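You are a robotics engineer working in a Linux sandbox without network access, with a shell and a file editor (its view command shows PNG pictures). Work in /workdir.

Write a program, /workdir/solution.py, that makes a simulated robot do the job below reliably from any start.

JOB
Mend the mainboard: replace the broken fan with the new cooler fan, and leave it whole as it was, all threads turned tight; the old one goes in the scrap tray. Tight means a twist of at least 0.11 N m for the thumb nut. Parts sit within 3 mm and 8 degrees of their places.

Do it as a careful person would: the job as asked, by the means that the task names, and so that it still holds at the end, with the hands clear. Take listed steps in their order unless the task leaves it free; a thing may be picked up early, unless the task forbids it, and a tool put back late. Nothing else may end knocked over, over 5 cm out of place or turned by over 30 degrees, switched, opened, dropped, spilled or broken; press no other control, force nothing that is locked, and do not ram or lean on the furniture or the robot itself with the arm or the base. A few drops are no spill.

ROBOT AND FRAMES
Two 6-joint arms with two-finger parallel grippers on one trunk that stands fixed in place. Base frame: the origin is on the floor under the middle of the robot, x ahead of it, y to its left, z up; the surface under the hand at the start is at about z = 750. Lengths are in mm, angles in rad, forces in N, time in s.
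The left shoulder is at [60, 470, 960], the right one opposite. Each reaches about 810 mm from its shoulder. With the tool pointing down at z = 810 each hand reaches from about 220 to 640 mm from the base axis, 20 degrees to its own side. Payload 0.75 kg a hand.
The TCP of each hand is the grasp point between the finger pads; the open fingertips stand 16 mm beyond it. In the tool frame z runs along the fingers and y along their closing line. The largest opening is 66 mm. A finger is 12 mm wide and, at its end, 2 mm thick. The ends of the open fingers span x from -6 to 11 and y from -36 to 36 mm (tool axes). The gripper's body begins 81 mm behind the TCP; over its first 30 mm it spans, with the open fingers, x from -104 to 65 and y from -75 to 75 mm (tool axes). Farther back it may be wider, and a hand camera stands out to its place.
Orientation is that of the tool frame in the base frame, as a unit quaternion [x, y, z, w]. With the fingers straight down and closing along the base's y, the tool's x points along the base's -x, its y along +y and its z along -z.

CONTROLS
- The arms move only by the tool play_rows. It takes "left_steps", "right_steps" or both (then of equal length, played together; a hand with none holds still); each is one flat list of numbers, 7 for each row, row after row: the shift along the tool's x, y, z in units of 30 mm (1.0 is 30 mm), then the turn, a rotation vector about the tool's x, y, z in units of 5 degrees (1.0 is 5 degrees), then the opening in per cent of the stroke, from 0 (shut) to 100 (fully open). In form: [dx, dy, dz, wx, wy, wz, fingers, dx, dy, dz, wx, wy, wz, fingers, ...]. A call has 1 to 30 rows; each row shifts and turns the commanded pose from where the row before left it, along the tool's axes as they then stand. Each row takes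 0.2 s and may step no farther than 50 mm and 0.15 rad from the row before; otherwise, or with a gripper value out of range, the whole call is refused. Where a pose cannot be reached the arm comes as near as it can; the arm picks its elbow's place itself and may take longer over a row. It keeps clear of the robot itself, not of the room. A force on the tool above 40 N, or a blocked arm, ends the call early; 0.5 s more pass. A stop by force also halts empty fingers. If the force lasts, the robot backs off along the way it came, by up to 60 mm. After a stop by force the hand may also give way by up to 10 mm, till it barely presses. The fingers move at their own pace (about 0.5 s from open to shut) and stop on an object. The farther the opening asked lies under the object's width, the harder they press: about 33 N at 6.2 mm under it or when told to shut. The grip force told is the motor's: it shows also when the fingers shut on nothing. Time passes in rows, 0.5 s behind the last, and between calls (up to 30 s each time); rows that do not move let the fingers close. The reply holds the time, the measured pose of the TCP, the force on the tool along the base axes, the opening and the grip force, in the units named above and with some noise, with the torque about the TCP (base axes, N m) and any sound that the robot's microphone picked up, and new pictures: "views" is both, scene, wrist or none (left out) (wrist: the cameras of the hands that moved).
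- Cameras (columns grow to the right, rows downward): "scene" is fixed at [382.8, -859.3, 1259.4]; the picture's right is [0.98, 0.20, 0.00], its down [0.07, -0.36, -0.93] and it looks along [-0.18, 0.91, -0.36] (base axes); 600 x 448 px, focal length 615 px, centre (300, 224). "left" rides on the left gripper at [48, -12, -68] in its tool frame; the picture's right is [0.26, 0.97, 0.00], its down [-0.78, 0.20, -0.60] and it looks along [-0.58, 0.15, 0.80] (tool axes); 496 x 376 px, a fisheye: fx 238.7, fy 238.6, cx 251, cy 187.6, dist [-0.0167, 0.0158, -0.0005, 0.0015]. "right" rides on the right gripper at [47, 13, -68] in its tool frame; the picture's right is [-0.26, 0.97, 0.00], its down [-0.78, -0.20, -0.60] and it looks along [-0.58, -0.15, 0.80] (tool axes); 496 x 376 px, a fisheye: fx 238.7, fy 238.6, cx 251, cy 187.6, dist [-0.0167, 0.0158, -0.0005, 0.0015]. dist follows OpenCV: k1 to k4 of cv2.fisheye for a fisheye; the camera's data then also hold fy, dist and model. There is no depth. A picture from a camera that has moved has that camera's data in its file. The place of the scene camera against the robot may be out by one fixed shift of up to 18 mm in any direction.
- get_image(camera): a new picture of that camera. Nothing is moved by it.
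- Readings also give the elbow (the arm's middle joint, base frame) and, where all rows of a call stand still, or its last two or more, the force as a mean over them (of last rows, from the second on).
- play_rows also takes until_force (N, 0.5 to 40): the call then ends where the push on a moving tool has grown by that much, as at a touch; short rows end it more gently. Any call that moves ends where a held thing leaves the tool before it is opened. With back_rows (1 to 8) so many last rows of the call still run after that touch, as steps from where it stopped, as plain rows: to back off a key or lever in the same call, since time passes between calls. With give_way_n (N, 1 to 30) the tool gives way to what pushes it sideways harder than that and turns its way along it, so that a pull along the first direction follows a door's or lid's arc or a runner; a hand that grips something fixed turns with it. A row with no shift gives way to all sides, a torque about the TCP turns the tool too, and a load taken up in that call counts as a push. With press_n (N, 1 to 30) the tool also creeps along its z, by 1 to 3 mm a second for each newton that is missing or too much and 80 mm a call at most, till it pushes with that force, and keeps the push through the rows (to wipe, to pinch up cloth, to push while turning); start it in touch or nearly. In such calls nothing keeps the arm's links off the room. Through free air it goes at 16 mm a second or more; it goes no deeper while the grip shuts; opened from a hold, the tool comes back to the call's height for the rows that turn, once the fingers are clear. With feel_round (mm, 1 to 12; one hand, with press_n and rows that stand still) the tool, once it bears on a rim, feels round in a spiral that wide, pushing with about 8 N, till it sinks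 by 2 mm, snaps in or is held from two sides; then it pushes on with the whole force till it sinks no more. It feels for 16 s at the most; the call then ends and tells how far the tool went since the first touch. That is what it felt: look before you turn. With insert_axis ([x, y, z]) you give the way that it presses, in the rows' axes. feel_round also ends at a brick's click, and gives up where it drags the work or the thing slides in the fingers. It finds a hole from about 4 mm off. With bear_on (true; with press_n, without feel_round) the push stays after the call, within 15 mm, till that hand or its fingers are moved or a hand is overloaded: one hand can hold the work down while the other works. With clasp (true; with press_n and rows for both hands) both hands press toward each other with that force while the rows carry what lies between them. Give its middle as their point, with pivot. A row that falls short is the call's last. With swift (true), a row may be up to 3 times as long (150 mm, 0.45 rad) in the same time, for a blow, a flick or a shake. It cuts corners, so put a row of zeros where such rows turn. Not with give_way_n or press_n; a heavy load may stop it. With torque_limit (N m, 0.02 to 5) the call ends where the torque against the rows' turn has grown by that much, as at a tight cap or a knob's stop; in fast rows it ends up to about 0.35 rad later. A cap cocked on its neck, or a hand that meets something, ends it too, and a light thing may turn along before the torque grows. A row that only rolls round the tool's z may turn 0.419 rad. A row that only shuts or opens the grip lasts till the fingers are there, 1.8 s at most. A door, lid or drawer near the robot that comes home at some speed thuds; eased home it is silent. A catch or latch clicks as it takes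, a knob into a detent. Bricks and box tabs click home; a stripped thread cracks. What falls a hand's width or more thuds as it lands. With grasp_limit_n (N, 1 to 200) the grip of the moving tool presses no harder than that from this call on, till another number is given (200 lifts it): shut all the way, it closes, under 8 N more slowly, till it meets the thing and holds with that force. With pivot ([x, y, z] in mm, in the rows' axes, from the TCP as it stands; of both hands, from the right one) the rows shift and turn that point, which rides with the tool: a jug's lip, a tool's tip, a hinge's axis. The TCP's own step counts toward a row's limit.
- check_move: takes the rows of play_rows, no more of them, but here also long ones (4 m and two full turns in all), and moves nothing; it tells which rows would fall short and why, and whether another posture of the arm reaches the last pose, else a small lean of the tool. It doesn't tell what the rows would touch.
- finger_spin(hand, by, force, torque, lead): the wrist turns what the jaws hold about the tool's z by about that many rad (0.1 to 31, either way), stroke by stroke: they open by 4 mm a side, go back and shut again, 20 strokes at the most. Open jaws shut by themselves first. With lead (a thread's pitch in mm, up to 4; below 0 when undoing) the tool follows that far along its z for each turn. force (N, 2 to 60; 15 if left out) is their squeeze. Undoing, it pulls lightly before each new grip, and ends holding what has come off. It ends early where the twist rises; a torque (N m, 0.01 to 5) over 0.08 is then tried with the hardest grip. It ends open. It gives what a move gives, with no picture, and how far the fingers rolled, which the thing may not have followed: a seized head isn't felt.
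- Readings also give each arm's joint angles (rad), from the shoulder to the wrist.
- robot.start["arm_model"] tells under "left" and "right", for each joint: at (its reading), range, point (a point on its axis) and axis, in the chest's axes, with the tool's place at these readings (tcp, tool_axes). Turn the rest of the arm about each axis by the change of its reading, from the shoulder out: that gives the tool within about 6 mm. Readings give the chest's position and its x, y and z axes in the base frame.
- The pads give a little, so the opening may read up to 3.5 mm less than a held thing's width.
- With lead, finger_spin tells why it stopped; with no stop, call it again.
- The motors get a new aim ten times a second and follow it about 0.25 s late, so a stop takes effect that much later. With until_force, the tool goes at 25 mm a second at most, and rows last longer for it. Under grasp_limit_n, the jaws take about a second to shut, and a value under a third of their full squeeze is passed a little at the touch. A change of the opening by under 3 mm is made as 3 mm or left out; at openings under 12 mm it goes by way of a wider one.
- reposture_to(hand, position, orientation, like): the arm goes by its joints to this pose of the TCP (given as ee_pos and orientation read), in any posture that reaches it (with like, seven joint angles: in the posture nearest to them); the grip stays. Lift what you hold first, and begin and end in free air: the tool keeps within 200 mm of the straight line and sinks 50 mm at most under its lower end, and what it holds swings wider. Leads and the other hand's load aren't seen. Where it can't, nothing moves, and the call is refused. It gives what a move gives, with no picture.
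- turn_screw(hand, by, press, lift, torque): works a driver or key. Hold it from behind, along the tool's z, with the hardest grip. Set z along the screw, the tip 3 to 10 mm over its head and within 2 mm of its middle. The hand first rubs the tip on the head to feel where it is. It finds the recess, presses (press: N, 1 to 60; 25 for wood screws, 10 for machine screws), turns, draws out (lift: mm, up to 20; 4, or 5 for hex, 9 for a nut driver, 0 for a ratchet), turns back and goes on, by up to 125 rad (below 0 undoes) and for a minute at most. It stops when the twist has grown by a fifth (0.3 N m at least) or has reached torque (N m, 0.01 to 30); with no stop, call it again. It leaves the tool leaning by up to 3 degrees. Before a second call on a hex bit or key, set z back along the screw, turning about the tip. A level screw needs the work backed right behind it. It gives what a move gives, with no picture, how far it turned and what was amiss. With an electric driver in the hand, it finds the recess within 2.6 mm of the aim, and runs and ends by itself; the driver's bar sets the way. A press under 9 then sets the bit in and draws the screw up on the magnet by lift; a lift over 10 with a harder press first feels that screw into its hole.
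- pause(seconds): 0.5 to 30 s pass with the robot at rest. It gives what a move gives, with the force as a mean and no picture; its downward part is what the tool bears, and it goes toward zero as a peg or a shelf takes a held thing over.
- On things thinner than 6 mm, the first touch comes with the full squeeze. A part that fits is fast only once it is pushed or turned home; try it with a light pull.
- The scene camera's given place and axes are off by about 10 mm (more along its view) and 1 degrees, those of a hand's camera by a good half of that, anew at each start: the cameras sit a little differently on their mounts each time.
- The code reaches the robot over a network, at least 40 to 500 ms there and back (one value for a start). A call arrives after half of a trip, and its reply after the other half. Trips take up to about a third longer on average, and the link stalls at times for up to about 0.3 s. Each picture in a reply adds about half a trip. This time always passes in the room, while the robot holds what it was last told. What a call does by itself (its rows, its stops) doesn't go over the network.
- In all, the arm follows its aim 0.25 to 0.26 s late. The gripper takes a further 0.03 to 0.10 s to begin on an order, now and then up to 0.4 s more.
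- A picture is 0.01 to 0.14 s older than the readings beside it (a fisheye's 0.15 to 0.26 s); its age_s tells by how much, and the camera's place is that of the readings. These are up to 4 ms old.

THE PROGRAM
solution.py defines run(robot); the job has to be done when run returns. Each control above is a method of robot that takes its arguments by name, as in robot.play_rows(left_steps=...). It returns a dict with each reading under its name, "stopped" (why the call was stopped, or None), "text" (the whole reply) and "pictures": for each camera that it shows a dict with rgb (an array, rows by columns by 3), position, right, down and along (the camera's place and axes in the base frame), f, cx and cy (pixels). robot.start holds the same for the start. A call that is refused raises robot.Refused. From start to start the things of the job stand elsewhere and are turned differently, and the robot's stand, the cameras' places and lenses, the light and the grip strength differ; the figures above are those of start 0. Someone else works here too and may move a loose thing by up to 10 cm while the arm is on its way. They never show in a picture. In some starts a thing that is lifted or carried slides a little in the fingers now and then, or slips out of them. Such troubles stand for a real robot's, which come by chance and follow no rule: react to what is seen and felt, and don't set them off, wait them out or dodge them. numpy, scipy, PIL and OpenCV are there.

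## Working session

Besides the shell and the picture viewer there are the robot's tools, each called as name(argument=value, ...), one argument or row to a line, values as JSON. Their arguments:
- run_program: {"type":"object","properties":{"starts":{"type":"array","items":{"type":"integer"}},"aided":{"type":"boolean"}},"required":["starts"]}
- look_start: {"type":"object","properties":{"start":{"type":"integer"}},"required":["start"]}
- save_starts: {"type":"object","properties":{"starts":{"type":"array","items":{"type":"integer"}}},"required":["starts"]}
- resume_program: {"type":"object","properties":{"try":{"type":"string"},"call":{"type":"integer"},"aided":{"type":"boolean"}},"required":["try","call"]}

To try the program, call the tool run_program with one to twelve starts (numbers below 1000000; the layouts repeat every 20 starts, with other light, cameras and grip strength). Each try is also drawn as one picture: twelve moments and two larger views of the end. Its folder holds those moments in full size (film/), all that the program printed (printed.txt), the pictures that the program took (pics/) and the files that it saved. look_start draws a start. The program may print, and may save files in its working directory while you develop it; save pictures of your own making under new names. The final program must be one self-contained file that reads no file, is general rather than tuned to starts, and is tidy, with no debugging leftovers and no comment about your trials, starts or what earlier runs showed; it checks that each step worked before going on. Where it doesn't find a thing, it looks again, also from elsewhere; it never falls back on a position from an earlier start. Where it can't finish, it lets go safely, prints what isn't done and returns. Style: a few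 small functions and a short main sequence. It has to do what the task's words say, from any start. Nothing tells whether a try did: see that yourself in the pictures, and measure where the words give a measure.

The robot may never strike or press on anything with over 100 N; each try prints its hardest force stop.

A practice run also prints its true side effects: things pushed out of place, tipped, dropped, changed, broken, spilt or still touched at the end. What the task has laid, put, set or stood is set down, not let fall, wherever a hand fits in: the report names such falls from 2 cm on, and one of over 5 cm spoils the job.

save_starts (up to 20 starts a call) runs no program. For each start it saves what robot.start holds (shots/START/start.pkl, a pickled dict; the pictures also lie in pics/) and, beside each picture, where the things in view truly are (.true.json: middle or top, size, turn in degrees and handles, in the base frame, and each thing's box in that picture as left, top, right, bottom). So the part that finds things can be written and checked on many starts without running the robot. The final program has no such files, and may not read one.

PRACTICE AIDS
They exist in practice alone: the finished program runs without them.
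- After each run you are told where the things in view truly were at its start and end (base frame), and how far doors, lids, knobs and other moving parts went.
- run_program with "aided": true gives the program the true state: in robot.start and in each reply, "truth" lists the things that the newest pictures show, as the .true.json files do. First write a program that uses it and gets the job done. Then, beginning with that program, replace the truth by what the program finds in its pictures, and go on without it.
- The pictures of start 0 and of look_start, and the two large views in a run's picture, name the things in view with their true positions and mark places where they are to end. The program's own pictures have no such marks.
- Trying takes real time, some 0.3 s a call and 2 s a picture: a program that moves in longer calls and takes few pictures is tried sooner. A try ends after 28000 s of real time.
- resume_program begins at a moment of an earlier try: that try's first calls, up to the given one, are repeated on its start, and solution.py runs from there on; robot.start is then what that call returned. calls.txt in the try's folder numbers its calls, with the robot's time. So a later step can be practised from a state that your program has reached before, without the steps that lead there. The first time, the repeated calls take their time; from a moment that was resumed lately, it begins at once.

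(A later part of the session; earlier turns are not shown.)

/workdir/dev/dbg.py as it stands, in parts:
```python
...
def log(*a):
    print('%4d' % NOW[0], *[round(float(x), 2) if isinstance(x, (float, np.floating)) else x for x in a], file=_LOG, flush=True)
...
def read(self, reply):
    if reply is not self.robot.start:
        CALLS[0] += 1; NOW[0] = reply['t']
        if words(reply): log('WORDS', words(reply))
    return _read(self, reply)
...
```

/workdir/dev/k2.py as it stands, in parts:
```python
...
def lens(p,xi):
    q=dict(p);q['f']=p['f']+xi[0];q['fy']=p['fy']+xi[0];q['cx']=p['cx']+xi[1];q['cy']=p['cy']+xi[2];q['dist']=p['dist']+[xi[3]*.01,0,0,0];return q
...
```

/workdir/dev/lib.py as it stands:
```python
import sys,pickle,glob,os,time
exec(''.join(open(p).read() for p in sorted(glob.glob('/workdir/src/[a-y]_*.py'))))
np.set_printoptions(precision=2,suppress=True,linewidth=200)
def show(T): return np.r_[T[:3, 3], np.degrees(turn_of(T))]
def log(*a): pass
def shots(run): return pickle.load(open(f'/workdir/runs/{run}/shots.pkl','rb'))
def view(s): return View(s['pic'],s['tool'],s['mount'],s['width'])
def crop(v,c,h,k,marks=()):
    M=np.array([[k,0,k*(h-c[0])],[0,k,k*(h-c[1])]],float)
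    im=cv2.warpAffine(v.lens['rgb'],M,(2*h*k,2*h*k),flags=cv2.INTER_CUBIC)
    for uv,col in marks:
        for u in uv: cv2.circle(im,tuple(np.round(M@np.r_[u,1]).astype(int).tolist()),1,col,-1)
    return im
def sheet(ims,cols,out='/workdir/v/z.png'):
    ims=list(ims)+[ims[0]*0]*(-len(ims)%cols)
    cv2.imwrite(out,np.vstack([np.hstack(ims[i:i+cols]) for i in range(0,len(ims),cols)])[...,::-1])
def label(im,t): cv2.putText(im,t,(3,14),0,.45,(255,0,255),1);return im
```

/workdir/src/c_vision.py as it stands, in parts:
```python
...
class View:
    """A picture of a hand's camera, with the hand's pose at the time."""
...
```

```bash
cd /workdir; cp -r src src_v1; for s in 0 1 2 3 4 5; do echo "--- $s"; grep -E "MISHAP|WORDS|dropped|calibration" runs/019_start$s/log.txt | tail -n 22 | cut -c1-200 | grep -v calibration; grep -E "calibration" runs/019_start$s/log.txt | sed -n '9p;$p'; done; tail -n 42 runs/019_start0/log.txt
```

```text
--- 0
 722 MISHAP the broken fan is not where it was call 385
 816 MISHAP the cooler fan is not where it was call 443
  61   calibration [ 0.    0.14  0.15 -2.01 -1.28 -2.98] [-3.08  0.54 -0.24] 0.53 1.04
 120   calibration [ 0.22 -0.15 -0.17 -4.13  3.23 -1.23] [-6.6   3.02  4.55] 1.06 1.74
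--- 1
  70   calibration [ 0.   -0.04  0.17  0.07  0.24 -0.65] [-4.16  1.06  8.46] 0.5 0.83
 128   calibration [ 0.74  0.79 -0.61  0.25 -2.98 -0.36] [ 0.43  1.34 -4.57] 1.12 1.92
--- 2
 645 MISHAP the broken fan is not where it was call 364
 666 MISHAP the scrap tray is not where it was call 379
 712 MISHAP the scrap tray is not where it was call 407
 753 MISHAP the scrap tray is not where it was call 430
 803 MISHAP the scrap tray is not where it was call 462
 850 MISHAP the scrap tray is not where it was call 491
 893 MISHAP the scrap tray is not where it was call 515
 945 MISHAP the scrap tray is not where it was call 549
 996 MISHAP the scrap tray is not where it was call 581
1117 MISHAP the cooler fan is not where it was call 651
  57   calibration [ 0.    0.27 -0.39 -4.3  -1.86  1.48] [-5.78 -2.99  7.12] 0.39 0.7
 111   calibration [-0.5  -0.18  0.44  0.27 -1.7  -2.21] [-10.03   3.52   1.26] 0.52 1.31
--- 3
 728 MISHAP the scrap tray is not where it was call 388
1046 MISHAP the spacer is not where it was call 593
  63   calibration [-0.    0.01  0.11 -2.35 -0.45  5.13] [  0.35   1.85 -16.84] 0.37 0.97
 120   calibration [-0.41 -0.13  0.15  0.4   0.27 -3.03] [-1.02 -1.86  0.31] 0.46 1.0
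--- 4
  62   calibration [-0.   -0.29  0.21  4.27 -2.05  1.68] [ 2.89 -2.59 -1.2 ] 0.45 1.07
 119   calibration [ 0.19 -0.11  0.27 -1.88  0.31 -0.97] [-0.2  -0.87 -0.29] 0.47 1.56
--- 5
 802 MISHAP the air duct is not where it was call 422
  66   calibration [-0.    0.14 -0.36 -2.35  0.35 -2.38] [-2.68 -3.01 -7.85] 0.52 0.97
 122   calibration [-0.65 -0.68  0.83  1.8   0.22 -1.72] [-7.35  1.02  8.58] 0.79 2.04
 819 ===== put_on cooler fan call 445
 821 look take_from_bench<put_on 447
 821   peaks [0.77]
 821   fit cooler fan 0.63 0.63 0 [ 0.7   0.6   0.13 -0.2  -0.27  0.06]
 821     hue cooler fan 131.91 0.62
 821 seen cooler fan [313.53  -0.01 746.22   0.     0.    -1.62]
 823 look take_from_bench<put_on 449
 823   peaks [0.81 0.31]
 823   fit cooler fan 0.81 0.81 0 [-1.2   0.2   2.36  0.02 -0.34 -0.02]
 823     hue cooler fan 131.98 0.65
 823 seen cooler fan [312.34   0.23 748.59   0.     0.    -1.65]
 827   settled 2 [-0.68 -0.14  0.33]
 829 shut cooler fan 48.7 33.6 call 453
 831 look take_from_bench<put_on 455
 831   fit cooler fan 0.74 0.74 0 [-1.85 -0.09 -0.46 -0.22 -0.31 -0.11]
 831     hue cooler fan 131.76 0.63
 837 look over_seat<put_on 458
 837   fit cooler fan 0.75 0.75 0 [ 0.04  0.   -0.03  0.01  0.13 -0.1 ]
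 837     hue cooler fan 132.17 0.63
 837   board 0.97 0 [ 0.75  0.07 -0.01  0.03  0.07 -0.14]
 841   settled 2 [1.35 0.08 0.35]
 841 look line_up<slide_on 462
 841   fit cooler fan 0.74 0.74 0 [-0.01  0.01  0.19  0.62 -0.34  0.23]
 841     hue cooler fan 131.68 0.63
 841   board 0.95 0 [-1.18 -0.85  0.03 -0.18  0.17  0.1 ]
 852   settled 10 [0.55 0.16 0.21]
 854   slide 0 [ 0.63 -0.07 56.44  0.07  0.11  0.03] [-0.3, 1.0, 2.4]
 855   slide 0 [ 1.16  0.36 49.91  0.   -0.05  0.13] [0.9, 0.9, 2.7]
 856   slide 0 [ 0.23  0.58 43.69  0.09  0.03  0.02] [1.3, 1.3, 3.2]
 858   slide 0 [ 0.7   0.15 37.82  0.13 -0.2   0.15] [0.3, 2.1, 2.3]
 859   slide 0 [ 0.59  0.43 31.16  0.42 -0.02 -0.08] [1.1, 2.9, 2.7]
 861   slide 0 [ 0.75  0.22 25.25  0.39 -0.24  0.1 ] [1.6, 3.0, 3.1]
 862   slide 0 [ 0.91  0.46 19.55  0.38 -0.27  0.13] [0.9, 2.3, 3.6]
 863   slide 0 [ 0.7   0.21 13.51  0.35 -0.26  0.04] [1.3, 2.6, 2.9]
 865   slide 0 [ 0.72  0.4   8.69  0.41 -0.29  0.05] [2.5, 2.3, 3.3]
 866   slide 0 [ 1.29  0.84  4.62  0.31 -0.4   0.09] [-2.8, -3.9, 1.4]
 867   slide 0 [ 0.33  0.59 -0.68  0.54 -0.38  0.09] [1.7, 0.4, 6.0]
 873 look over_seat<check_seat 488
 873   board 0.93 0 [ 0.9   0.94 -0.23  0.09 -0.16  0.06]
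 873   fit cooler fan 0.63 0.68 7 [ 0.91 -0.27 -2.77  1.45 -2.33  0.32]
 873     hue cooler fan 131.98 0.64
 873 seat cooler fan [ 0.91 -0.27 -2.77  1.45 -2.33  0.32]
```

View /workdir/runs/019_start1/film.png

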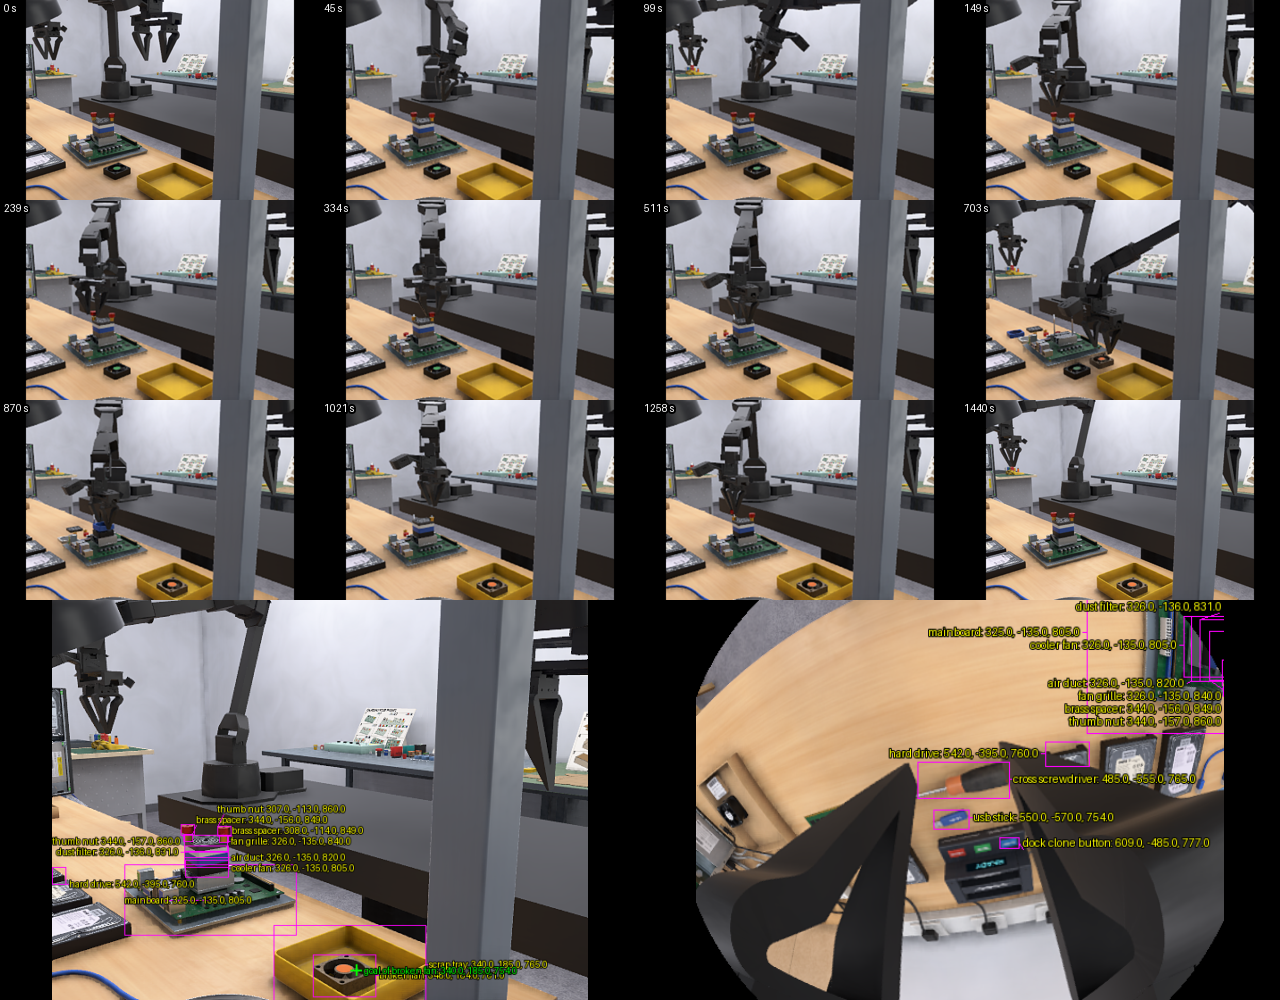

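```bash
cd /workdir && cat > dev/ctx.sh <<'EOF'
#!/bin/bash
# ctx.sh run pattern before after
grep -B${3:-8} -A${4:-3} -E "$2" /workdir/runs/$1/log.txt | grep -v " hue " | cut -c1-170
EOF
chmod +x dev/ctx.sh; dev/ctx.sh 019_start0 MISHAP 10 14; echo; dev/ctx.sh 019_start3 "MISHAP" 8 14;  echo; dev/ctx.sh 019_start5 "MISHAP" 8 14
```

```text
 705 look set_down<shift 380
 705   peaks [0.87]
 705   fit broken fan 0.93 0.93 0 [ 0.46 -0.23 -1.    0.01 -0.47  0.32]
 705 seen broken fan [301.67   7.97 748.47   0.     0.     0.14]
 722 look take_from_bench<scrap 385
 722   peaks [0.72 0.31]
 722   fit broken fan 0.84 0.84 0 [-0.5  -0.75  2.41  0.03  0.39  2.02]
 722 seen broken fan [292.18  18.22 750.88   0.     0.     2.16]
 722 MISHAP the broken fan is not where it was call 385
 725 ===== scrap broken fan call 387
 727 look take_from_bench<scrap 389
 727   peaks [0.85 0.34 0.3 ]
 727   fit broken fan 0.88 0.88 0 [ 0.04 -0.06  0.24  0.08  0.05 -0.  ]
 727 seen broken fan [292.22  19.16 751.12   0.     0.     2.16]
 730 look take_from_bench<scrap 391
 730   peaks [0.89]
 730   fit broken fan 0.98 0.98 0 [ 0.01  0.04 -0.57  0.09 -0.38  0.04]
 730 seen broken fan [292.23  19.19 750.55   0.     0.     2.2 ]
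 733   settled 1 [-0.32  0.75 -0.39]
 734 shut broken fan 48.7 33.1 call 394
 737 look take_from_bench<scrap 396
--
 799 look set_down<shift 438
 799   peaks [0.89]
 799   fit cooler fan 0.9 0.9 0 [ 0.3   0.13  0.09  0.07 -0.29  0.01]
 799 seen cooler fan [303.19  11.58 750.28   0.     0.     0.4 ]
 816 look take_from_bench<put_on 443
 816   peaks [0.8  0.32 0.32]
 816   fit cooler fan 0.66 0.66 0 [ 1.62 -0.18 -4.19 -0.12 -0.18 -2.08]
 816 seen cooler fan [313.81   0.42 746.09   0.     0.    -1.68]
 816 MISHAP the cooler fan is not where it was call 443
 819 ===== put_on cooler fan call 445
 821 look take_from_bench<put_on 447
 821   peaks [0.77]
 821   fit cooler fan 0.63 0.63 0 [ 0.7   0.6   0.13 -0.2  -0.27  0.06]
 821 seen cooler fan [313.53  -0.01 746.22   0.     0.    -1.62]
 823 look take_from_bench<put_on 449
 823   peaks [0.81 0.31]
 823   fit cooler fan 0.81 0.81 0 [-1.2   0.2   2.36  0.02 -0.34 -0.02]
 823 seen cooler fan [312.34   0.23 748.59   0.     0.    -1.65]
 827   settled 2 [-0.68 -0.14  0.33]
 829 shut cooler fan 48.7 33.6 call 453
 831 look take_from_bench<put_on 455

 710 seen broken fan [296.97  15.04 750.42   0.     0.     3.66]
 717   settled 5 [-0.36 -0.15  0.56]
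 719 shut broken fan 48.8 33.3 call 383
 722 look take_from_bench<scrap 385
 722   fit broken fan 0.88 0.88 0 [ 1.1   0.26 -0.4   0.6  -0.66  0.14]
 728 look scrap<persist 388
 728   tray 0.34 0.59 [294.88 235.11 753.6    0.1    0.17  -3.25]
 728 MISHAP the scrap tray is not where it was call 388
 734 look set_down<recover 391
 734   fit broken fan 0.87 0.87 0 [ 0.03  0.05  0.    0.22 -0.02  0.07]
 740   settled 4 [ 0.53 -0.02 -0.02]
 742 down broken fan [ 1.24 -1.67 -0.    0.    0.    0.15] [-0.2, -1.0, 11.8]
 746 look set_down<recover 400
 746   peaks [0.84]
 746   fit broken fan 0.91 0.91 0 [-0.19  0.44  0.13 -0.01 -0.69 -0.29]
 746 seen broken fan [299.1   14.88 750.55   0.     0.     3.53]
 747 ===== scrap broken fan call 401
 755 look look_at<views_round 404
 755   yellow (291.9508972167969, 237.44415283203125) (135.57437133789062, 124.09839630126953) -0.05
 755   tray 0.48 0.73 [284.22 235.21 751.19  -0.    -0.02  -2.07]
--
1041 seat grille [-0.5  -0.21  0.37 -1.67  1.6  -0.78]
1041 ===== put_on spacer call 591
1046 look take_from_bench<put_on 593
1046   peaks [0.84 0.75 0.5 ]
1046   fit spacer 0.86 0.86 0 [ 0.42  0.29 -0.1   0.04 -0.12  0.  ]
1046 seen spacer [ 350.84 -405.97  748.39    0.      0.      2.27]
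1046 MISHAP the spacer is not where it was call 593
1049 ===== put_on spacer call 595
1052 look take_from_bench<put_on 597
1052   peaks [0.9  0.67 0.5 ]
1052   fit spacer 0.8 0.8 0 [ 0.42 -0.59 -0.08  0.01 -0.17  0.  ]
1052 seen spacer [ 351.28 -405.54  748.32    0.      0.      2.27]
1055 look take_from_bench<put_on 599
1055   peaks [0.84 0.39 0.36]
1055   fit spacer 0.88 0.88 0 [ 0.21 -0.54  0.06  0.02 -0.22 -0.  ]
1055 seen spacer [ 351.51 -405.08  748.37    0.      0.      2.27]
1056   settled 0 [-0.03  0.18 -0.15]
1057 shut spacer 11.8 33.1 call 601
1060 look take_from_bench<put_on 603

 799   fit air duct 0.9 0.9 0 [ 0.57 -0.14 -0.87 -0.07 -0.26 -0.03]
 799 seen air duct [ 440.86 -584.01  747.96    0.      0.     -7.08]
 802 look take_from_bench<put_on 422
 802   peaks [0.74 0.63 0.34]
 802   fit air duct 0.78 0.78 0 [-0.36 -0.39  0.34 -0.14 -0.35  0.13]
 802 seen air duct [ 444.45 -636.35  748.31    0.      0.     -6.94]
 802 MISHAP the air duct is not where it was call 422
 810 ===== put_on air duct call 425
 813 look take_from_bench<put_on 427
 813   peaks [0.9  0.87]
 813   fit air duct 0.93 0.93 0 [ 0.15  0.37 -1.02 -0.05 -0.32  0.29]
 813 seen air duct [ 444.65 -636.    747.28    0.      0.     -6.65]
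 815 look take_from_bench<put_on 429
 815   peaks [0.93 0.33 0.32]
 815   fit air duct 0.98 0.98 0 [-0.11 -0.08  1.39  0.06 -0.35 -0.24]
 815 seen air duct [ 444.52 -636.06  748.67    0.      0.     -6.89]
 820   settled 2 [-0.35  0.61 -0.06]
 821 shut air duct 48.8 33.1 call 433
 824 look take_from_bench<put_on 435
```

```bash
cd /workdir && for s in 1 2 3 4 5; do echo "--- $s"; awk '/put_on thumb nut/{f=1} f' runs/019_start$s/log.txt | awk '/=====/{printf "\n== "} /touch/{printf "touch %s ",$3} /peck/{printf "peck "} /nut at/{printf "\n  at %s: ",$4} /twist/{printf "%s/%s ",$3,$4} /seat thumb/{printf "\n  %s",$0}' | cut -c1-260 | awk 'length($0)>34 || /==/'; done
```

```text
--- 1
== touch -0.6 peck 
  at 4.71: -2.25/0.0 -1.76/0.06 -1.26/0.04 -0.75/0.1 -0.26/0.02 0.24/0.06 0.74/0.06 1.24/0.09 1.74/0.04 2.24/0.03 2.74/0.03 
  at 1.8: -2.25/0.01 -1.75/0.0 -1.25/0.09 -0.74/0.0 -0.24/-0.02 0.26/0.0 0.75/0.04 1.25/-0.03 1.75/0.06 2.24/0.04 2.75/-0.02 
  at 1.12: -2.25/0.0 -1.75/0.06 -1.25/0.01 -0.75/0.03 -0.25/0.05 0.25/0.06 0.75/-0.02 1.25/0.06 1.74/0.04 2.24/0.13 2.34/0.2 2.43/0.19 2.53/0.19 2.63/0.26 2.73/0.28 
  1220 seat thumb nut [-0.29  0.13  0.49  0.02 -0.04 -0.  ]
== touch -0.37 peck 
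  at 4.98: -2.28/0.07 -1.77/-0.02 -1.27/-0.01 -0.77/-0.01 -0.27/-0.04 0.23/-0.03 0.73/-0.03 1.23/-0.02 1.73/0.0 2.23/-0.01 2.73/-0.02 
  at 2.43: -2.25/0.1 -2.16/0.01 -2.05/0.0 -1.96/0.07 -1.85/-0.02 -1.75/-0.04 -1.65/0.02 -1.55/0.03 -1.45/-0.02 -1.35/0.07 -1.25/0.02 -1.15/-0.03 -1.05/0.01 -0.95/0.02 -0.85/-0.03 -0.76/0.1 -0.65/0.03 -0.55/0.02 -0.46/0.11 -0.35/0.03 -0.25/-0.04 -0.15/0.04 -0.0
  at 2.09: -2.25/0.03 -1.75/-0.02 -1.25/0.03 -0.75/0.0 -0.25/0.01 0.25/0.0 0.74/0.03 1.25/0.0 1.75/0.0 2.25/-0.03 2.74/0.0 
  at 1.3: -2.25/-0.02 -1.75/0.01 -1.25/-0.02 -0.75/0.0 -0.26/-0.02 0.25/0.02 0.75/0.03 1.25/-0.03 1.75/-0.03 2.25/-0.04 2.75/0.01 
  at 0.88: -2.25/0.0 -1.76/0.01 -1.26/0.07 -0.77/0.12 -0.67/0.16 -0.57/0.18 
  1433 seat thumb nut [-0.44  0.32  0.95 -0.02  0.03 -0.  ]
--- 2
== touch -0.08 peck 
  at 4.47: -2.26/0.0 -1.75/0.02 -1.26/0.04 -0.75/0.06 -0.25/0.05 0.25/0.04 0.75/0.03 1.24/0.03 1.75/0.01 2.24/0.01 2.75/0.02 
  at 2.09: -2.26/-0.03 -1.75/0.02 -1.25/0.02 -0.76/0.01 -0.25/-0.01 0.25/0.04 0.74/0.04 1.25/0.11 1.75/0.04 2.25/0.0 2.74/0.05 
  at 1.53: -2.26/0.02 -1.76/0.06 -1.25/0.04 -0.76/-0.01 -0.25/0.0 0.24/0.03 0.75/-0.04 1.24/0.01 1.74/0.01 2.24/-0.01 2.74/0.05 
  at 0.89: -2.26/0.02 -1.75/0.03 -1.26/0.01 -0.76/0.02 -0.26/0.06 0.24/0.08 0.74/-0.01 1.23/0.1 1.74/-0.01 2.22/0.18 2.33/0.18 2.43/0.16 2.52/0.2 2.62/0.18 2.72/0.24 
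  1572 seat thumb nut [-0.24  0.18  1.06 -0.02 -0.   -0.  ]
== touch -0.23 peck 
  at 4.99: -2.25/0.01 -1.75/0.03 -1.25/0.02 -0.75/0.04 -0.25/0.06 0.25/0.08 0.75/0.07 1.25/0.02 1.75/0.07 2.25/0.05 2.75/-0.02 
  at 2.32: -2.25/-0.02 -1.75/-0.01 -1.25/0.04 -0.76/0.03 -0.26/0.05 0.24/0.01 0.75/0.02 1.24/0.04 1.74/0.05 2.24/0.04 2.74/-0.02 
  at 1.53: -2.25/-0.04 -1.76/-0.08 -1.25/-0.03 -0.76/-0.01 -0.25/-0.01 0.24/0.03 0.74/-0.01 1.24/0.05 1.74/0.04 2.24/0.06 2.72/0.24 
  at 0.93: -2.28/0.22 -2.18/0.29 -2.09/0.3 
  1749 seat thumb nut [-0.28  0.06  0.9   0.01  0.01 -0.  ]
--- 3
== touch -0.29 peck 
  at 5.24: -2.26/0.0 -1.76/0.01 -1.27/0.01 -0.77/-0.02 -0.27/0.04 0.24/-0.02 0.74/0.03 1.23/0.0 1.74/-0.01 2.23/0.04 2.73/0.06 
  at 2.01: -2.25/0.05 -1.75/0.03 -1.25/-0.05 -0.75/0.07 -0.24/-0.03 0.25/0.03 0.75/0.02 1.24/0.06 1.74/-0.05 2.25/0.01 2.75/-0.04 
  at 1.68: -2.26/0.03 -1.75/0.0 -1.25/-0.02 -0.76/0.05 -0.25/0.06 0.24/0.02 0.74/0.01 1.24/0.1 1.34/0.04 1.44/0.04 1.54/0.02 1.64/0.04 1.74/0.04 1.84/0.07 1.94/0.06 2.04/0.06 2.13/0.11 2.23/0.15 2.33/0.18 2.43/0.17 2.53/0.2 2.62/0.19 
  1323 seat thumb nut [-0.28  0.19  0.15 -0.01 -0.04 -0.  ]
== touch 0.06 peck 
  at 4.72: -2.28/0.05 -1.78/0.0 -1.28/0.02 -0.77/-0.04 -0.28/0.0 0.23/-0.04 0.72/0.07 1.22/0.03 1.72/0.1 2.23/0.0 2.73/0.0 
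  at 2.23: -2.25/-0.05 -1.75/0.02 -1.25/0.02 -0.76/0.05 -0.25/0.05 0.25/0.01 0.75/-0.02 1.24/0.06 1.74/0.1 2.24/0.04 2.74/0.04 
  at 1.63: -2.25/0.05 -1.75/0.05 -1.25/-0.01 -0.75/0.11 -0.25/-0.05 0.25/0.05 0.75/-0.03 1.26/-0.03 1.75/-0.02 2.25/0.02 2.75/0.01 
  at 0.94: -2.26/0.05 -1.75/-0.03 -1.25/-0.06 -0.75/-0.02 -0.25/-0.03 0.25/-0.04 0.74/0.04 1.25/0.0 1.74/0.08 2.24/0.1 2.73/0.19 
  1508 seat thumb nut [-0.31 -0.02  0.64  0.01 -0.01 -0.  ]
--- 4
== touch 0.23 peck 
  at 4.64: -2.27/-0.05 -1.77/0.04 -1.27/0.02 -0.77/0.02 -0.27/0.03 0.23/0.05 0.72/0.07 1.23/0.08 1.72/0.1 2.23/0.09 2.73/0.05 
  at 1.82: -2.24/-0.03 -1.75/-0.05 -1.24/-0.07 -0.75/0.01 -0.24/-0.02 0.25/-0.02 0.76/0.01 1.26/0.01 1.75/0.03 2.25/0.06 2.74/0.07 
  at 1.26: -2.25/0.02 -1.75/0.05 -1.25/0.04 -0.75/0.03 -0.24/0.07 0.25/0.05 0.75/0.07 1.25/0.08 1.75/0.07 2.25/0.04 2.74/0.07 
  at 0.63: -2.27/0.15 -2.17/0.14 -2.07/0.16 -1.97/0.17 -1.88/0.18 -1.78/0.17 -1.68/0.2 -1.57/0.17 -1.47/0.12 -1.37/0.12 -1.28/0.22 -1.18/0.28 
  1268 seat thumb nut [-0.34  0.11  0.79  0.02 -0.04 -0.  ]
== touch 0.22 peck 
  at 4.86: -2.26/0.0 -1.76/-0.02 -1.27/0.04 -0.76/0.05 -0.26/0.03 0.23/0.02 0.73/0.04 1.24/0.03 1.73/0.05 2.23/0.07 2.73/0.07 
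  at 2.48: -2.26/-0.01 -1.76/0.06 -1.26/0.01 -0.76/0.02 -0.26/0.04 0.24/0.01 0.74/0.02 1.24/0.05 1.74/0.08 2.23/0.05 2.74/0.01 
  at 1.65: -2.26/0.03 -1.76/-0.02 -1.26/-0.06 -0.77/0.02 -0.27/-0.04 0.24/-0.01 0.74/-0.02 1.24/0.0 1.74/0.07 2.23/0.01 2.74/0.06 
  at 1.38: -2.27/-0.02 -1.78/0.02 -1.28/0.06 -0.77/-0.03 -0.28/0.01 0.22/0.07 0.72/0.01 1.22/-0.02 1.72/-0.02 2.22/0.06 2.7/0.13 
  1449 seat thumb nut [-0.42  0.11  0.64 -0.    0.01 -0.  ]
--- 5
== touch -0.0 peck 
  at 4.4: -2.25/-0.03 -1.75/-0.02 -1.25/-0.03 -0.75/0.04 -0.25/0.03 0.25/0.06 0.75/0.07 1.25/0.05 1.75/-0.01 2.25/-0.03 2.75/-0.02 
  at 1.99: -2.24/0.03 -1.74/0.01 -1.24/0.0 -0.74/0.04 -0.24/0.06 0.26/0.04 0.76/0.02 1.26/0.05 1.76/0.04 2.26/0.0 2.75/0.01 
  at 1.45: -2.25/-0.04 -1.75/-0.04 -1.26/-0.01 -0.76/0.03 -0.25/0.05 0.24/0.04 0.74/0.06 1.24/0.03 1.74/0.03 2.24/0.0 2.74/0.02 
  at 0.89: -2.25/-0.01 -1.75/0.03 -1.25/0.01 -0.75/0.01 -0.25/0.01 0.25/0.04 0.75/0.06 1.24/0.08 1.74/0.09 2.24/0.09 2.73/0.15 
  1234 seat thumb nut [-0.39  0.06  1.31  0.   -0.04 -0.  ]
== touch 0.29 peck 
  at 4.85: -2.25/-0.08 -1.75/-0.01 -1.26/-0.02 -0.76/0.06 -0.26/0.01 0.24/0.07 0.74/0.05 1.25/-0.03 1.74/0.0 2.24/-0.01 2.74/0.02 
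  at 2.03: -2.26/0.0 -1.76/0.01 -1.26/0.06 -0.76/-0.03 -0.26/0.02 0.24/0.0 0.74/0.03 1.24/0.05 1.74/0.01 2.24/-0.02 2.74/0.04 
  at 1.45: -2.26/0.02 -1.76/0.04 -1.26/-0.02 -0.77/0.04 -0.26/-0.02 0.24/0.01 0.74/0.03 1.24/0.03 1.74/0.07 2.23/0.05 2.73/0.05 
  at 0.81: -2.26/0.03 -1.76/0.02 -1.27/0.08 -0.77/0.12 -0.67/0.14 -0.58/0.21 -0.48/0.22 
  1413 seat thumb nut [-0.18  0.28  0.57 -0.02  0.01 -0.  ]
```

```bash
cd /workdir && cat >> dev/lib.py <<'EOF'
from PIL import Image
def load(run,s):
    pic=dict(s['pic']);pic['rgb']=np.array(Image.open(glob.glob(f"/workdir/runs/{run}/pics/*{s['call']:03d}_{s['side']}.png")[0]).convert('RGB'))
    return View(pic,s['tool'],s['mount'],s['width'])
def tr(s,name): return [t for t in s['truth'] or [] if t['name']==name]
EOF
ls runs/019_start2/pics | head -5; grep -E "tray|yellow" runs/019_start*/log.txt | grep -v MISHAP | cut -c10-140
cat > dev/u1.py <<'EOF'
exec(open('/workdir/dev/lib.py').read())
ims=[]
for r in (0,2,3,5):
    run=f'019_start{r}'
    ss=[s for s in shots(run) if s['tag'].startswith('scrap<')]
    s=ss[0];v=load(run,s);ims.append(label(v.lens['rgb'].copy(),f"{r} {s['call']}"))
    ss=[x for x in shots(run) if x['tag'].endswith('views_round') and x['call']<s['call']]
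    s=ss[-1];v=load(run,s);ims.append(label(v.lens['rgb'].copy(),f"{r} {s['call']}"))
sheet(ims,4)
EOF
python3 dev/u1.py
```

```text
000_left.json
000_left.png
000_right.json
000_right.png
000_scene.json
start0/log.txt: 644   yellow (273.5000305175781, 233.5) (125.86500549316406, 90.50965881347656) -0.79
start0/log.txt: 647   yellow (303.31036376953125, 214.27587890625) (135.92898559570312, 59.42250442504883) -0.38
start0/log.txt: 651   yellow (675.0, -4.0) (100.0, 70.0) 0.0
start0/log.txt: 656   yellow (259.5000305175781, 246.50001525878906) (127.27922058105469, 137.1787109375) -0.79
start0/log.txt: 656   tray 0.48 1.0 [258.32 250.28 747.67  -0.31  -0.23 -44.74]
start0/log.txt: 743   tray 0.76 0.78 [259.38 248.61 746.15   0.16  -0.08 -45.32]
start1/log.txt: 635   yellow (350.0456848144531, 178.63958740234375) (134.08694458007812, 122.25993347167969) -0.07
start1/log.txt: 635   tray 0.53 1.0 [353.34 179.81 752.75  -0.56   0.46  -3.73]
start1/log.txt: 716   tray 0.52 0.68 [356.56 177.55 752.53   0.02  -0.06  -4.11]
start2/log.txt: 584   yellow (412.9483337402344, 197.12069702148438) (139.18484497070312, 138.92222595214844) 0.4
start2/log.txt: 584   tray 0.76 1.0 [408.23 202.77 746.81  -0.24  -0.03  22.7 ]
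start2/log.txt: 666   tray 0.35 0.61 [408.66 202.96 745.51   0.04  -0.08  25.49]
start2/log.txt: 687   yellow (413.5147705078125, 196.96449279785156) (138.92308044433594, 138.76922607421875) 0.39
start2/log.txt: 687   tray 0.75 1.0 [408.95 202.78 746.87  -0.38  -0.13  22.56]
start2/log.txt: 712   tray 0.3 0.67 [406.23 202.53 745.33   0.05  -0.03  27.95]
start2/log.txt: 733   yellow (413.15179443359375, 196.57513427734375) (138.56130981445312, 138.42613220214844) 0.39
start2/log.txt: 733   tray 0.74 1.0 [409.03 202.53 746.8   -0.37  -0.22  22.83]
start2/log.txt: 753   tray 0.32 0.61 [407.73 202.79 745.38   0.03  -0.08  25.79]
start2/log.txt: 774   yellow (412.7437744140625, 197.19110107421875) (138.87791442871094, 138.3717498779297) 0.4
start2/log.txt: 774   tray 0.83 1.0 [408.56 202.88 746.39  -0.24  -0.27  22.45]
start2/log.txt: 803   tray 0.31 0.65 [406.6  202.74 745.49   0.02   0.    27.6 ]
start2/log.txt: 825   yellow (413.6203308105469, 197.07363891601562) (139.31004333496094, 138.79519653320312) 0.4
start2/log.txt: 825   tray 0.74 1.0 [409.01 203.02 746.83  -0.23  -0.14  22.62]
start2/log.txt: 850   tray 0.31 0.59 [408.26 202.79 745.72   0.03   0.    26.33]
start2/log.txt: 871   yellow (412.5094299316406, 197.2830047607422) (138.5377655029297, 137.55096435546875) 0.4
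start2/log.txt: 871   tray 0.79 1.0 [408.66 202.4  746.54  -0.36  -0.2   22.76]
start2/log.txt: 893   tray 0.33 0.61 [408.22 202.85 745.71   0.01   0.01  26.74]
start2/log.txt: 922   yellow (413.04144287109375, 197.10061645507812) (138.1538543701172, 139.3846435546875) 0.39
start2/log.txt: 922   tray 0.76 1.0 [408.66 202.86 746.23  -0.36  -0.19  22.7 ]
start2/log.txt: 945   tray 0.44 0.57 [409.2  203.88 746.02   0.04  -0.02  24.61]
start2/log.txt: 967   yellow (413.58392333984375, 197.27316284179688) (138.8319091796875, 138.87791442871094) 0.4
start2/log.txt: 967   tray 0.76 1.0 [409.22 202.56 746.79  -0.3   -0.22  22.63]
start2/log.txt: 996   tray 0.32 0.72 [406.04 202.05 745.72   0.03  -0.02  27.  ]
start2/log.txt:1018   yellow (412.8611755371094, 198.2047119140625) (138.73037719726562, 134.75279235839844) 0.4
start2/log.txt:1018   tray 0.76 1.0 [409.19 202.19 746.92  -0.44  -0.13  22.56]
start2/log.txt:1038   tray 0.65 0.65 [408.   202.55 747.44  -0.01   0.02  22.78]
start3/log.txt: 648   yellow (291.2266845703125, 237.6474609375) (135.93592834472656, 125.8503646850586) -0.05
start3/log.txt: 648   tray 0.5 0.72 [284.43 235.07 750.46   0.01   0.01  -2.04]
start3/log.txt: 728   tray 0.34 0.59 [294.88 235.11 753.6    0.1    0.17  -3.25]
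start3/log.txt: 755   yellow (291.9508972167969, 237.44415283203125) (135.57437133789062, 124.09839630126953) -0.05
start3/log.txt: 755   tray 0.48 0.73 [284.22 235.21 751.19  -0.    -0.02  -2.07]
start3/log.txt: 776   tray 0.51 0.61 [294.93 234.5  754.2    0.1    0.13  -2.22]
start4/log.txt: 644   yellow (316.6922912597656, 249.4615478515625) (124.80755615234375, 135.90155029296875) 0.59
start4/log.txt: 644   tray 0.41 1.0 [314.07 244.9  750.03  -0.05   0.03  33.96]
start4/log.txt: 644   tray 0.51 1.0 [315.12 247.88 748.7    0.1    0.01 124.24]
start4/log.txt: 734   tray 0.86 0.74 [314.39 249.39 748.8   -0.1    0.24 124.4 ]
start5/log.txt: 612   yellow (408.2786865234375, 67.24967193603516) (139.78526306152344, 134.0426483154297) -0.33
start5/log.txt: 612   tray 0.53 1.0 [401.77  68.27 748.57  -0.11   0.48 -19.8 ]
start5/log.txt: 700   tray 0.87 0.55 [411.51  60.39 749.04   0.09  -0.03 -18.9 ]Traceback (most recent call last):
  File "/workdir/dev/u1.py", line 6, in <module>
    s=ss[0];v=load(run,s);ims.append(label(v.lens['rgb'].copy(),f"{r} {s['call']}"))
              ~~~~^^^^^^^
  File "<string>", line 20, in load
IndexError: list index out of range
```

View /workdir/v/z.png

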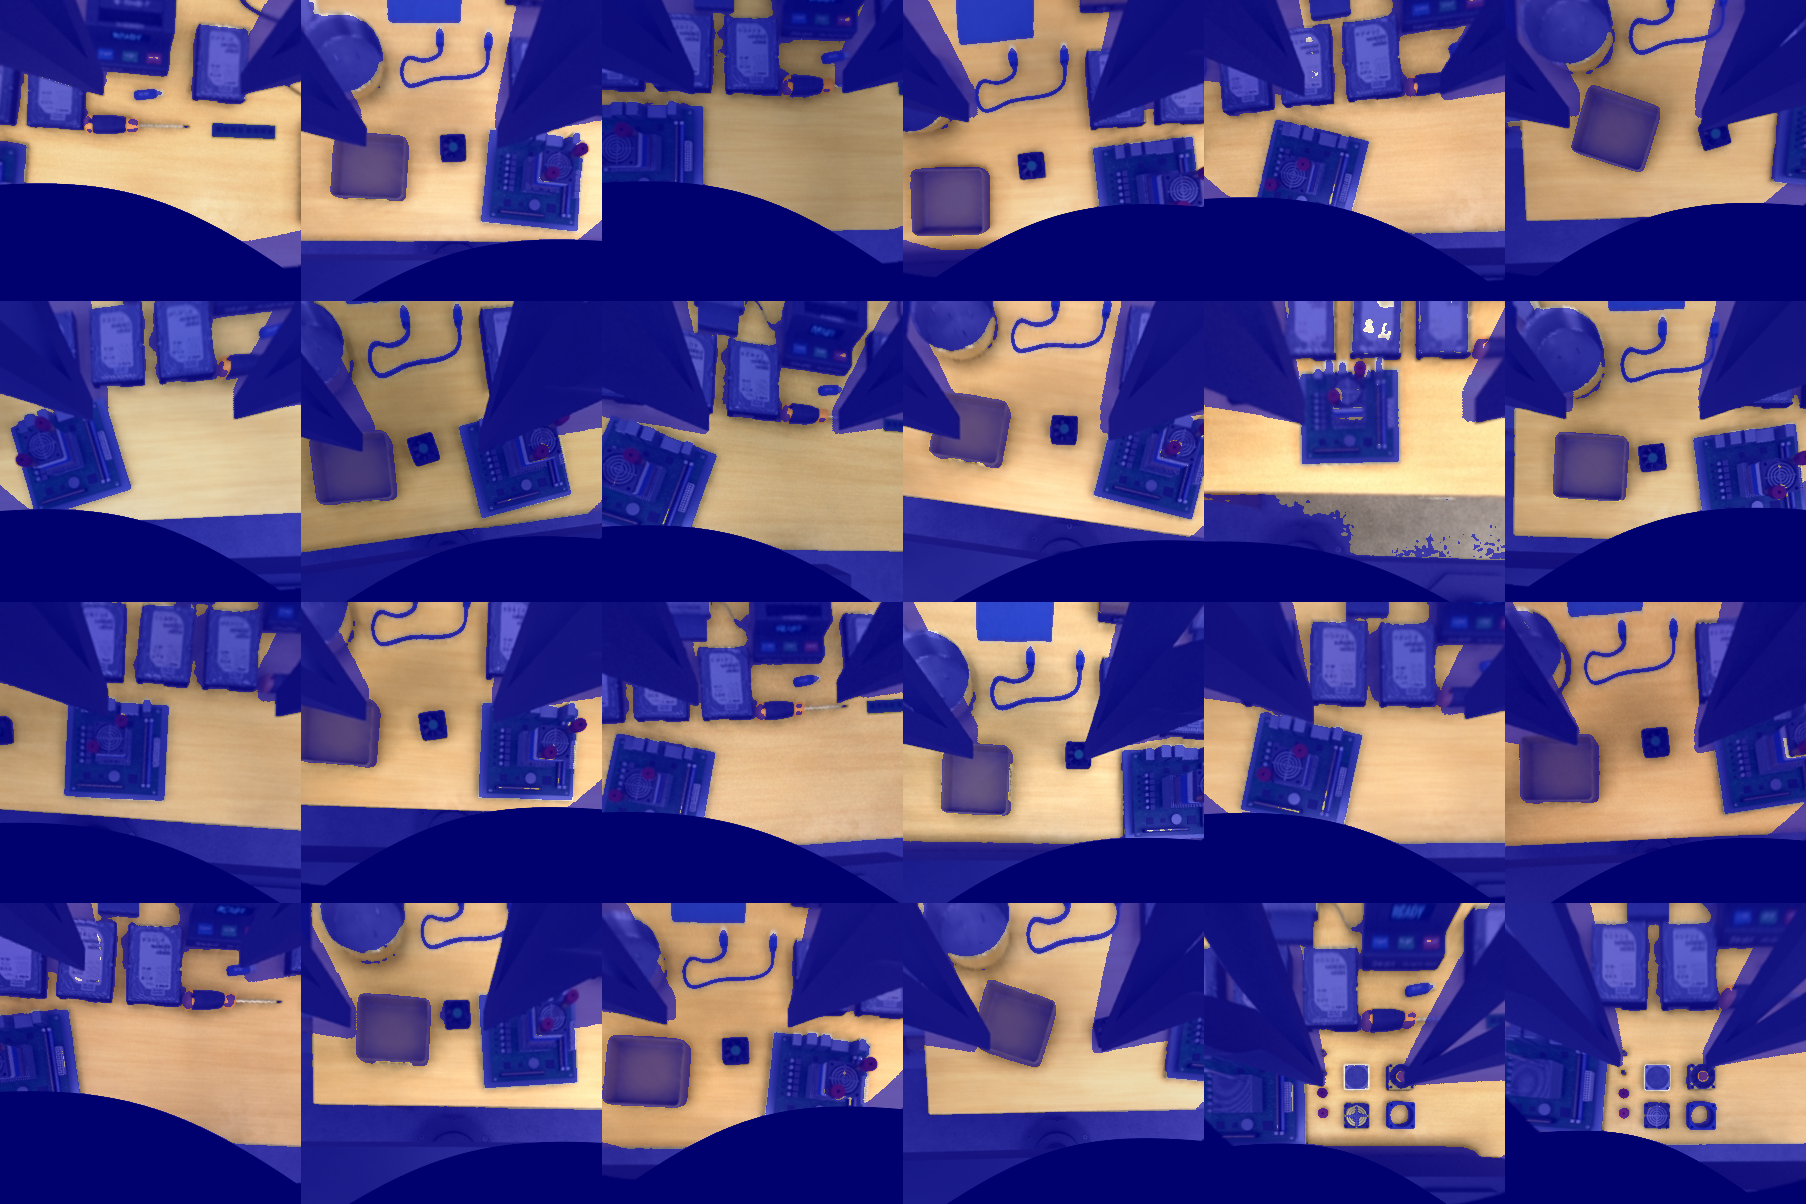

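```bash
cd /workdir && ls runs/019_start2/pics | grep png | tr '\n' ' ' | cut -c1-900; ls runs/019_start2/pics | wc -l; grep look runs/019_start2/log.txt | awk '{printf "%s ",$NF}' | cut -c1-300; du -sh runs; df -h /workdir | tail -1; head -c 600 runs/019_start2/calls.txt
```

```text
000_left.png 000_right.png 000_scene.png 004_right.png 007_right.png 009_right.png 012_right.png 014_right.png 017_right.png 022_right.png 025_right.png 028_right.png 034_left.png 036_left.png 039_left.png 041_left.png 044_left.png 048_left.png 051_left.png 053_left.png 056_left.png 060_right.png 062_right.png 065_right.png 073_right.png 084_right.png 091_right.png 101_right.png 1020_right.png 1037_right.png 1058_right.png 1068_right.png 1070_right.png 1072_right.png 1076_right.png 1079_right.png 1087_right.png 1094_right.png 109_right.png 1118_right.png 1125_right.png 1131_right.png 1143_right.png 1151_right.png 115_right.png 1175_right.png 1195_right.png 1206_right.png 121_right.png 131_right.png 138_right.png 143_right.png 148_right.png 152_right.png 154_right.png 156_right.png 167_right.png 174_right.png 184_right.png 189_right.png 195_right.png 202_right.png 213_right.png 221_right.
430
3 5 7 9 11 13 16 18 20 23 25 27 29 31 34 36 38 40 43 45 47 54 63 69 78 85 90 95 104 111 115 120 123 125 127 137 143 152 157 162 168 179 186 192 196 203 206 208 215 219 224 227 229 245 249 254 257 259 263 267 272 275 277 292 296 302 305 307 321 325 330 334 337 339 349 353 359 364 368 370 376 379 382 
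709M	runs
/dev/vda        252G  2.2G   79G   3% /
1 6.2 s play_rows
2 9.0 s play_rows
3 9.8 s play_rows
4 13.1 s play_rows
5 13.9 s play_rows
6 16.5 s play_rows
7 17.3 s play_rows
8 22.6 s play_rows
9 23.4 s play_rows
10 27.4 s play_rows
11 28.2 s play_rows
12 33.0 s play_rows
13 33.8 s play_rows
14 40.9 s play_rows
15 45.9 s play_rows
16 46.6 s play_rows
17 51.5 s play_rows
18 52.3 s play_rows
19 56.6 s play_rows
20 57.4 s play_rows
21 64.4 s play_rows
22 69.7 s play_rows
23 70.4 s play_rows
24 73.1 s play_rows
25 73.8 s play_rows
26 78.6 s play_rows
27 79.4 s play_rows
28 83.1 s play_rows
29 83.8 s play_rows
30 88.1 s play_rows
31 88.8 s pl
```

```bash
cd /workdir && python3 - <<'EOF'
p='dev/lib.py';s=open(p).read()
s=s[:s.index('from PIL import Image')]+'''from PIL import Image
def shots(run):
    ss=pickle.load(open(f'/workdir/runs/{run}/shots.pkl','rb'))
    fs=sorted([f for f in glob.glob(f'/workdir/runs/{run}/pics/*.png') if not os.path.basename(f).startswith('000_')],key=lambda f:int(os.path.basename(f).split('_')[0]))
    if ss and 'rgb' not in ss[0]['pic']:
        if len(fs)!=len(ss): print('count',len(fs),len(ss))
        for s,f in zip(ss[::-1],fs[::-1]): s['file']=f
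    return ss
def view(s):
    pic=dict(s['pic'])
    if 'rgb' not in pic: pic['rgb']=np.array(Image.open(s['file']).convert('RGB'))
    return View(pic,s['tool'],s['mount'],s['width'])
def tr(s,name): return [t for t in s['truth'] or [] if t['name']==name]
'''
open(p,'w').write(s)
EOF
sed -i 's/load(run,s)/view(s)/g' dev/u1.py; python3 dev/u1.py; tail -3 runs/019_start2/calls.txt
```

```text
1140 1748.2 s play_rows
1141 1749.0 s play_rows
1142 1754.5 s play_rows
```

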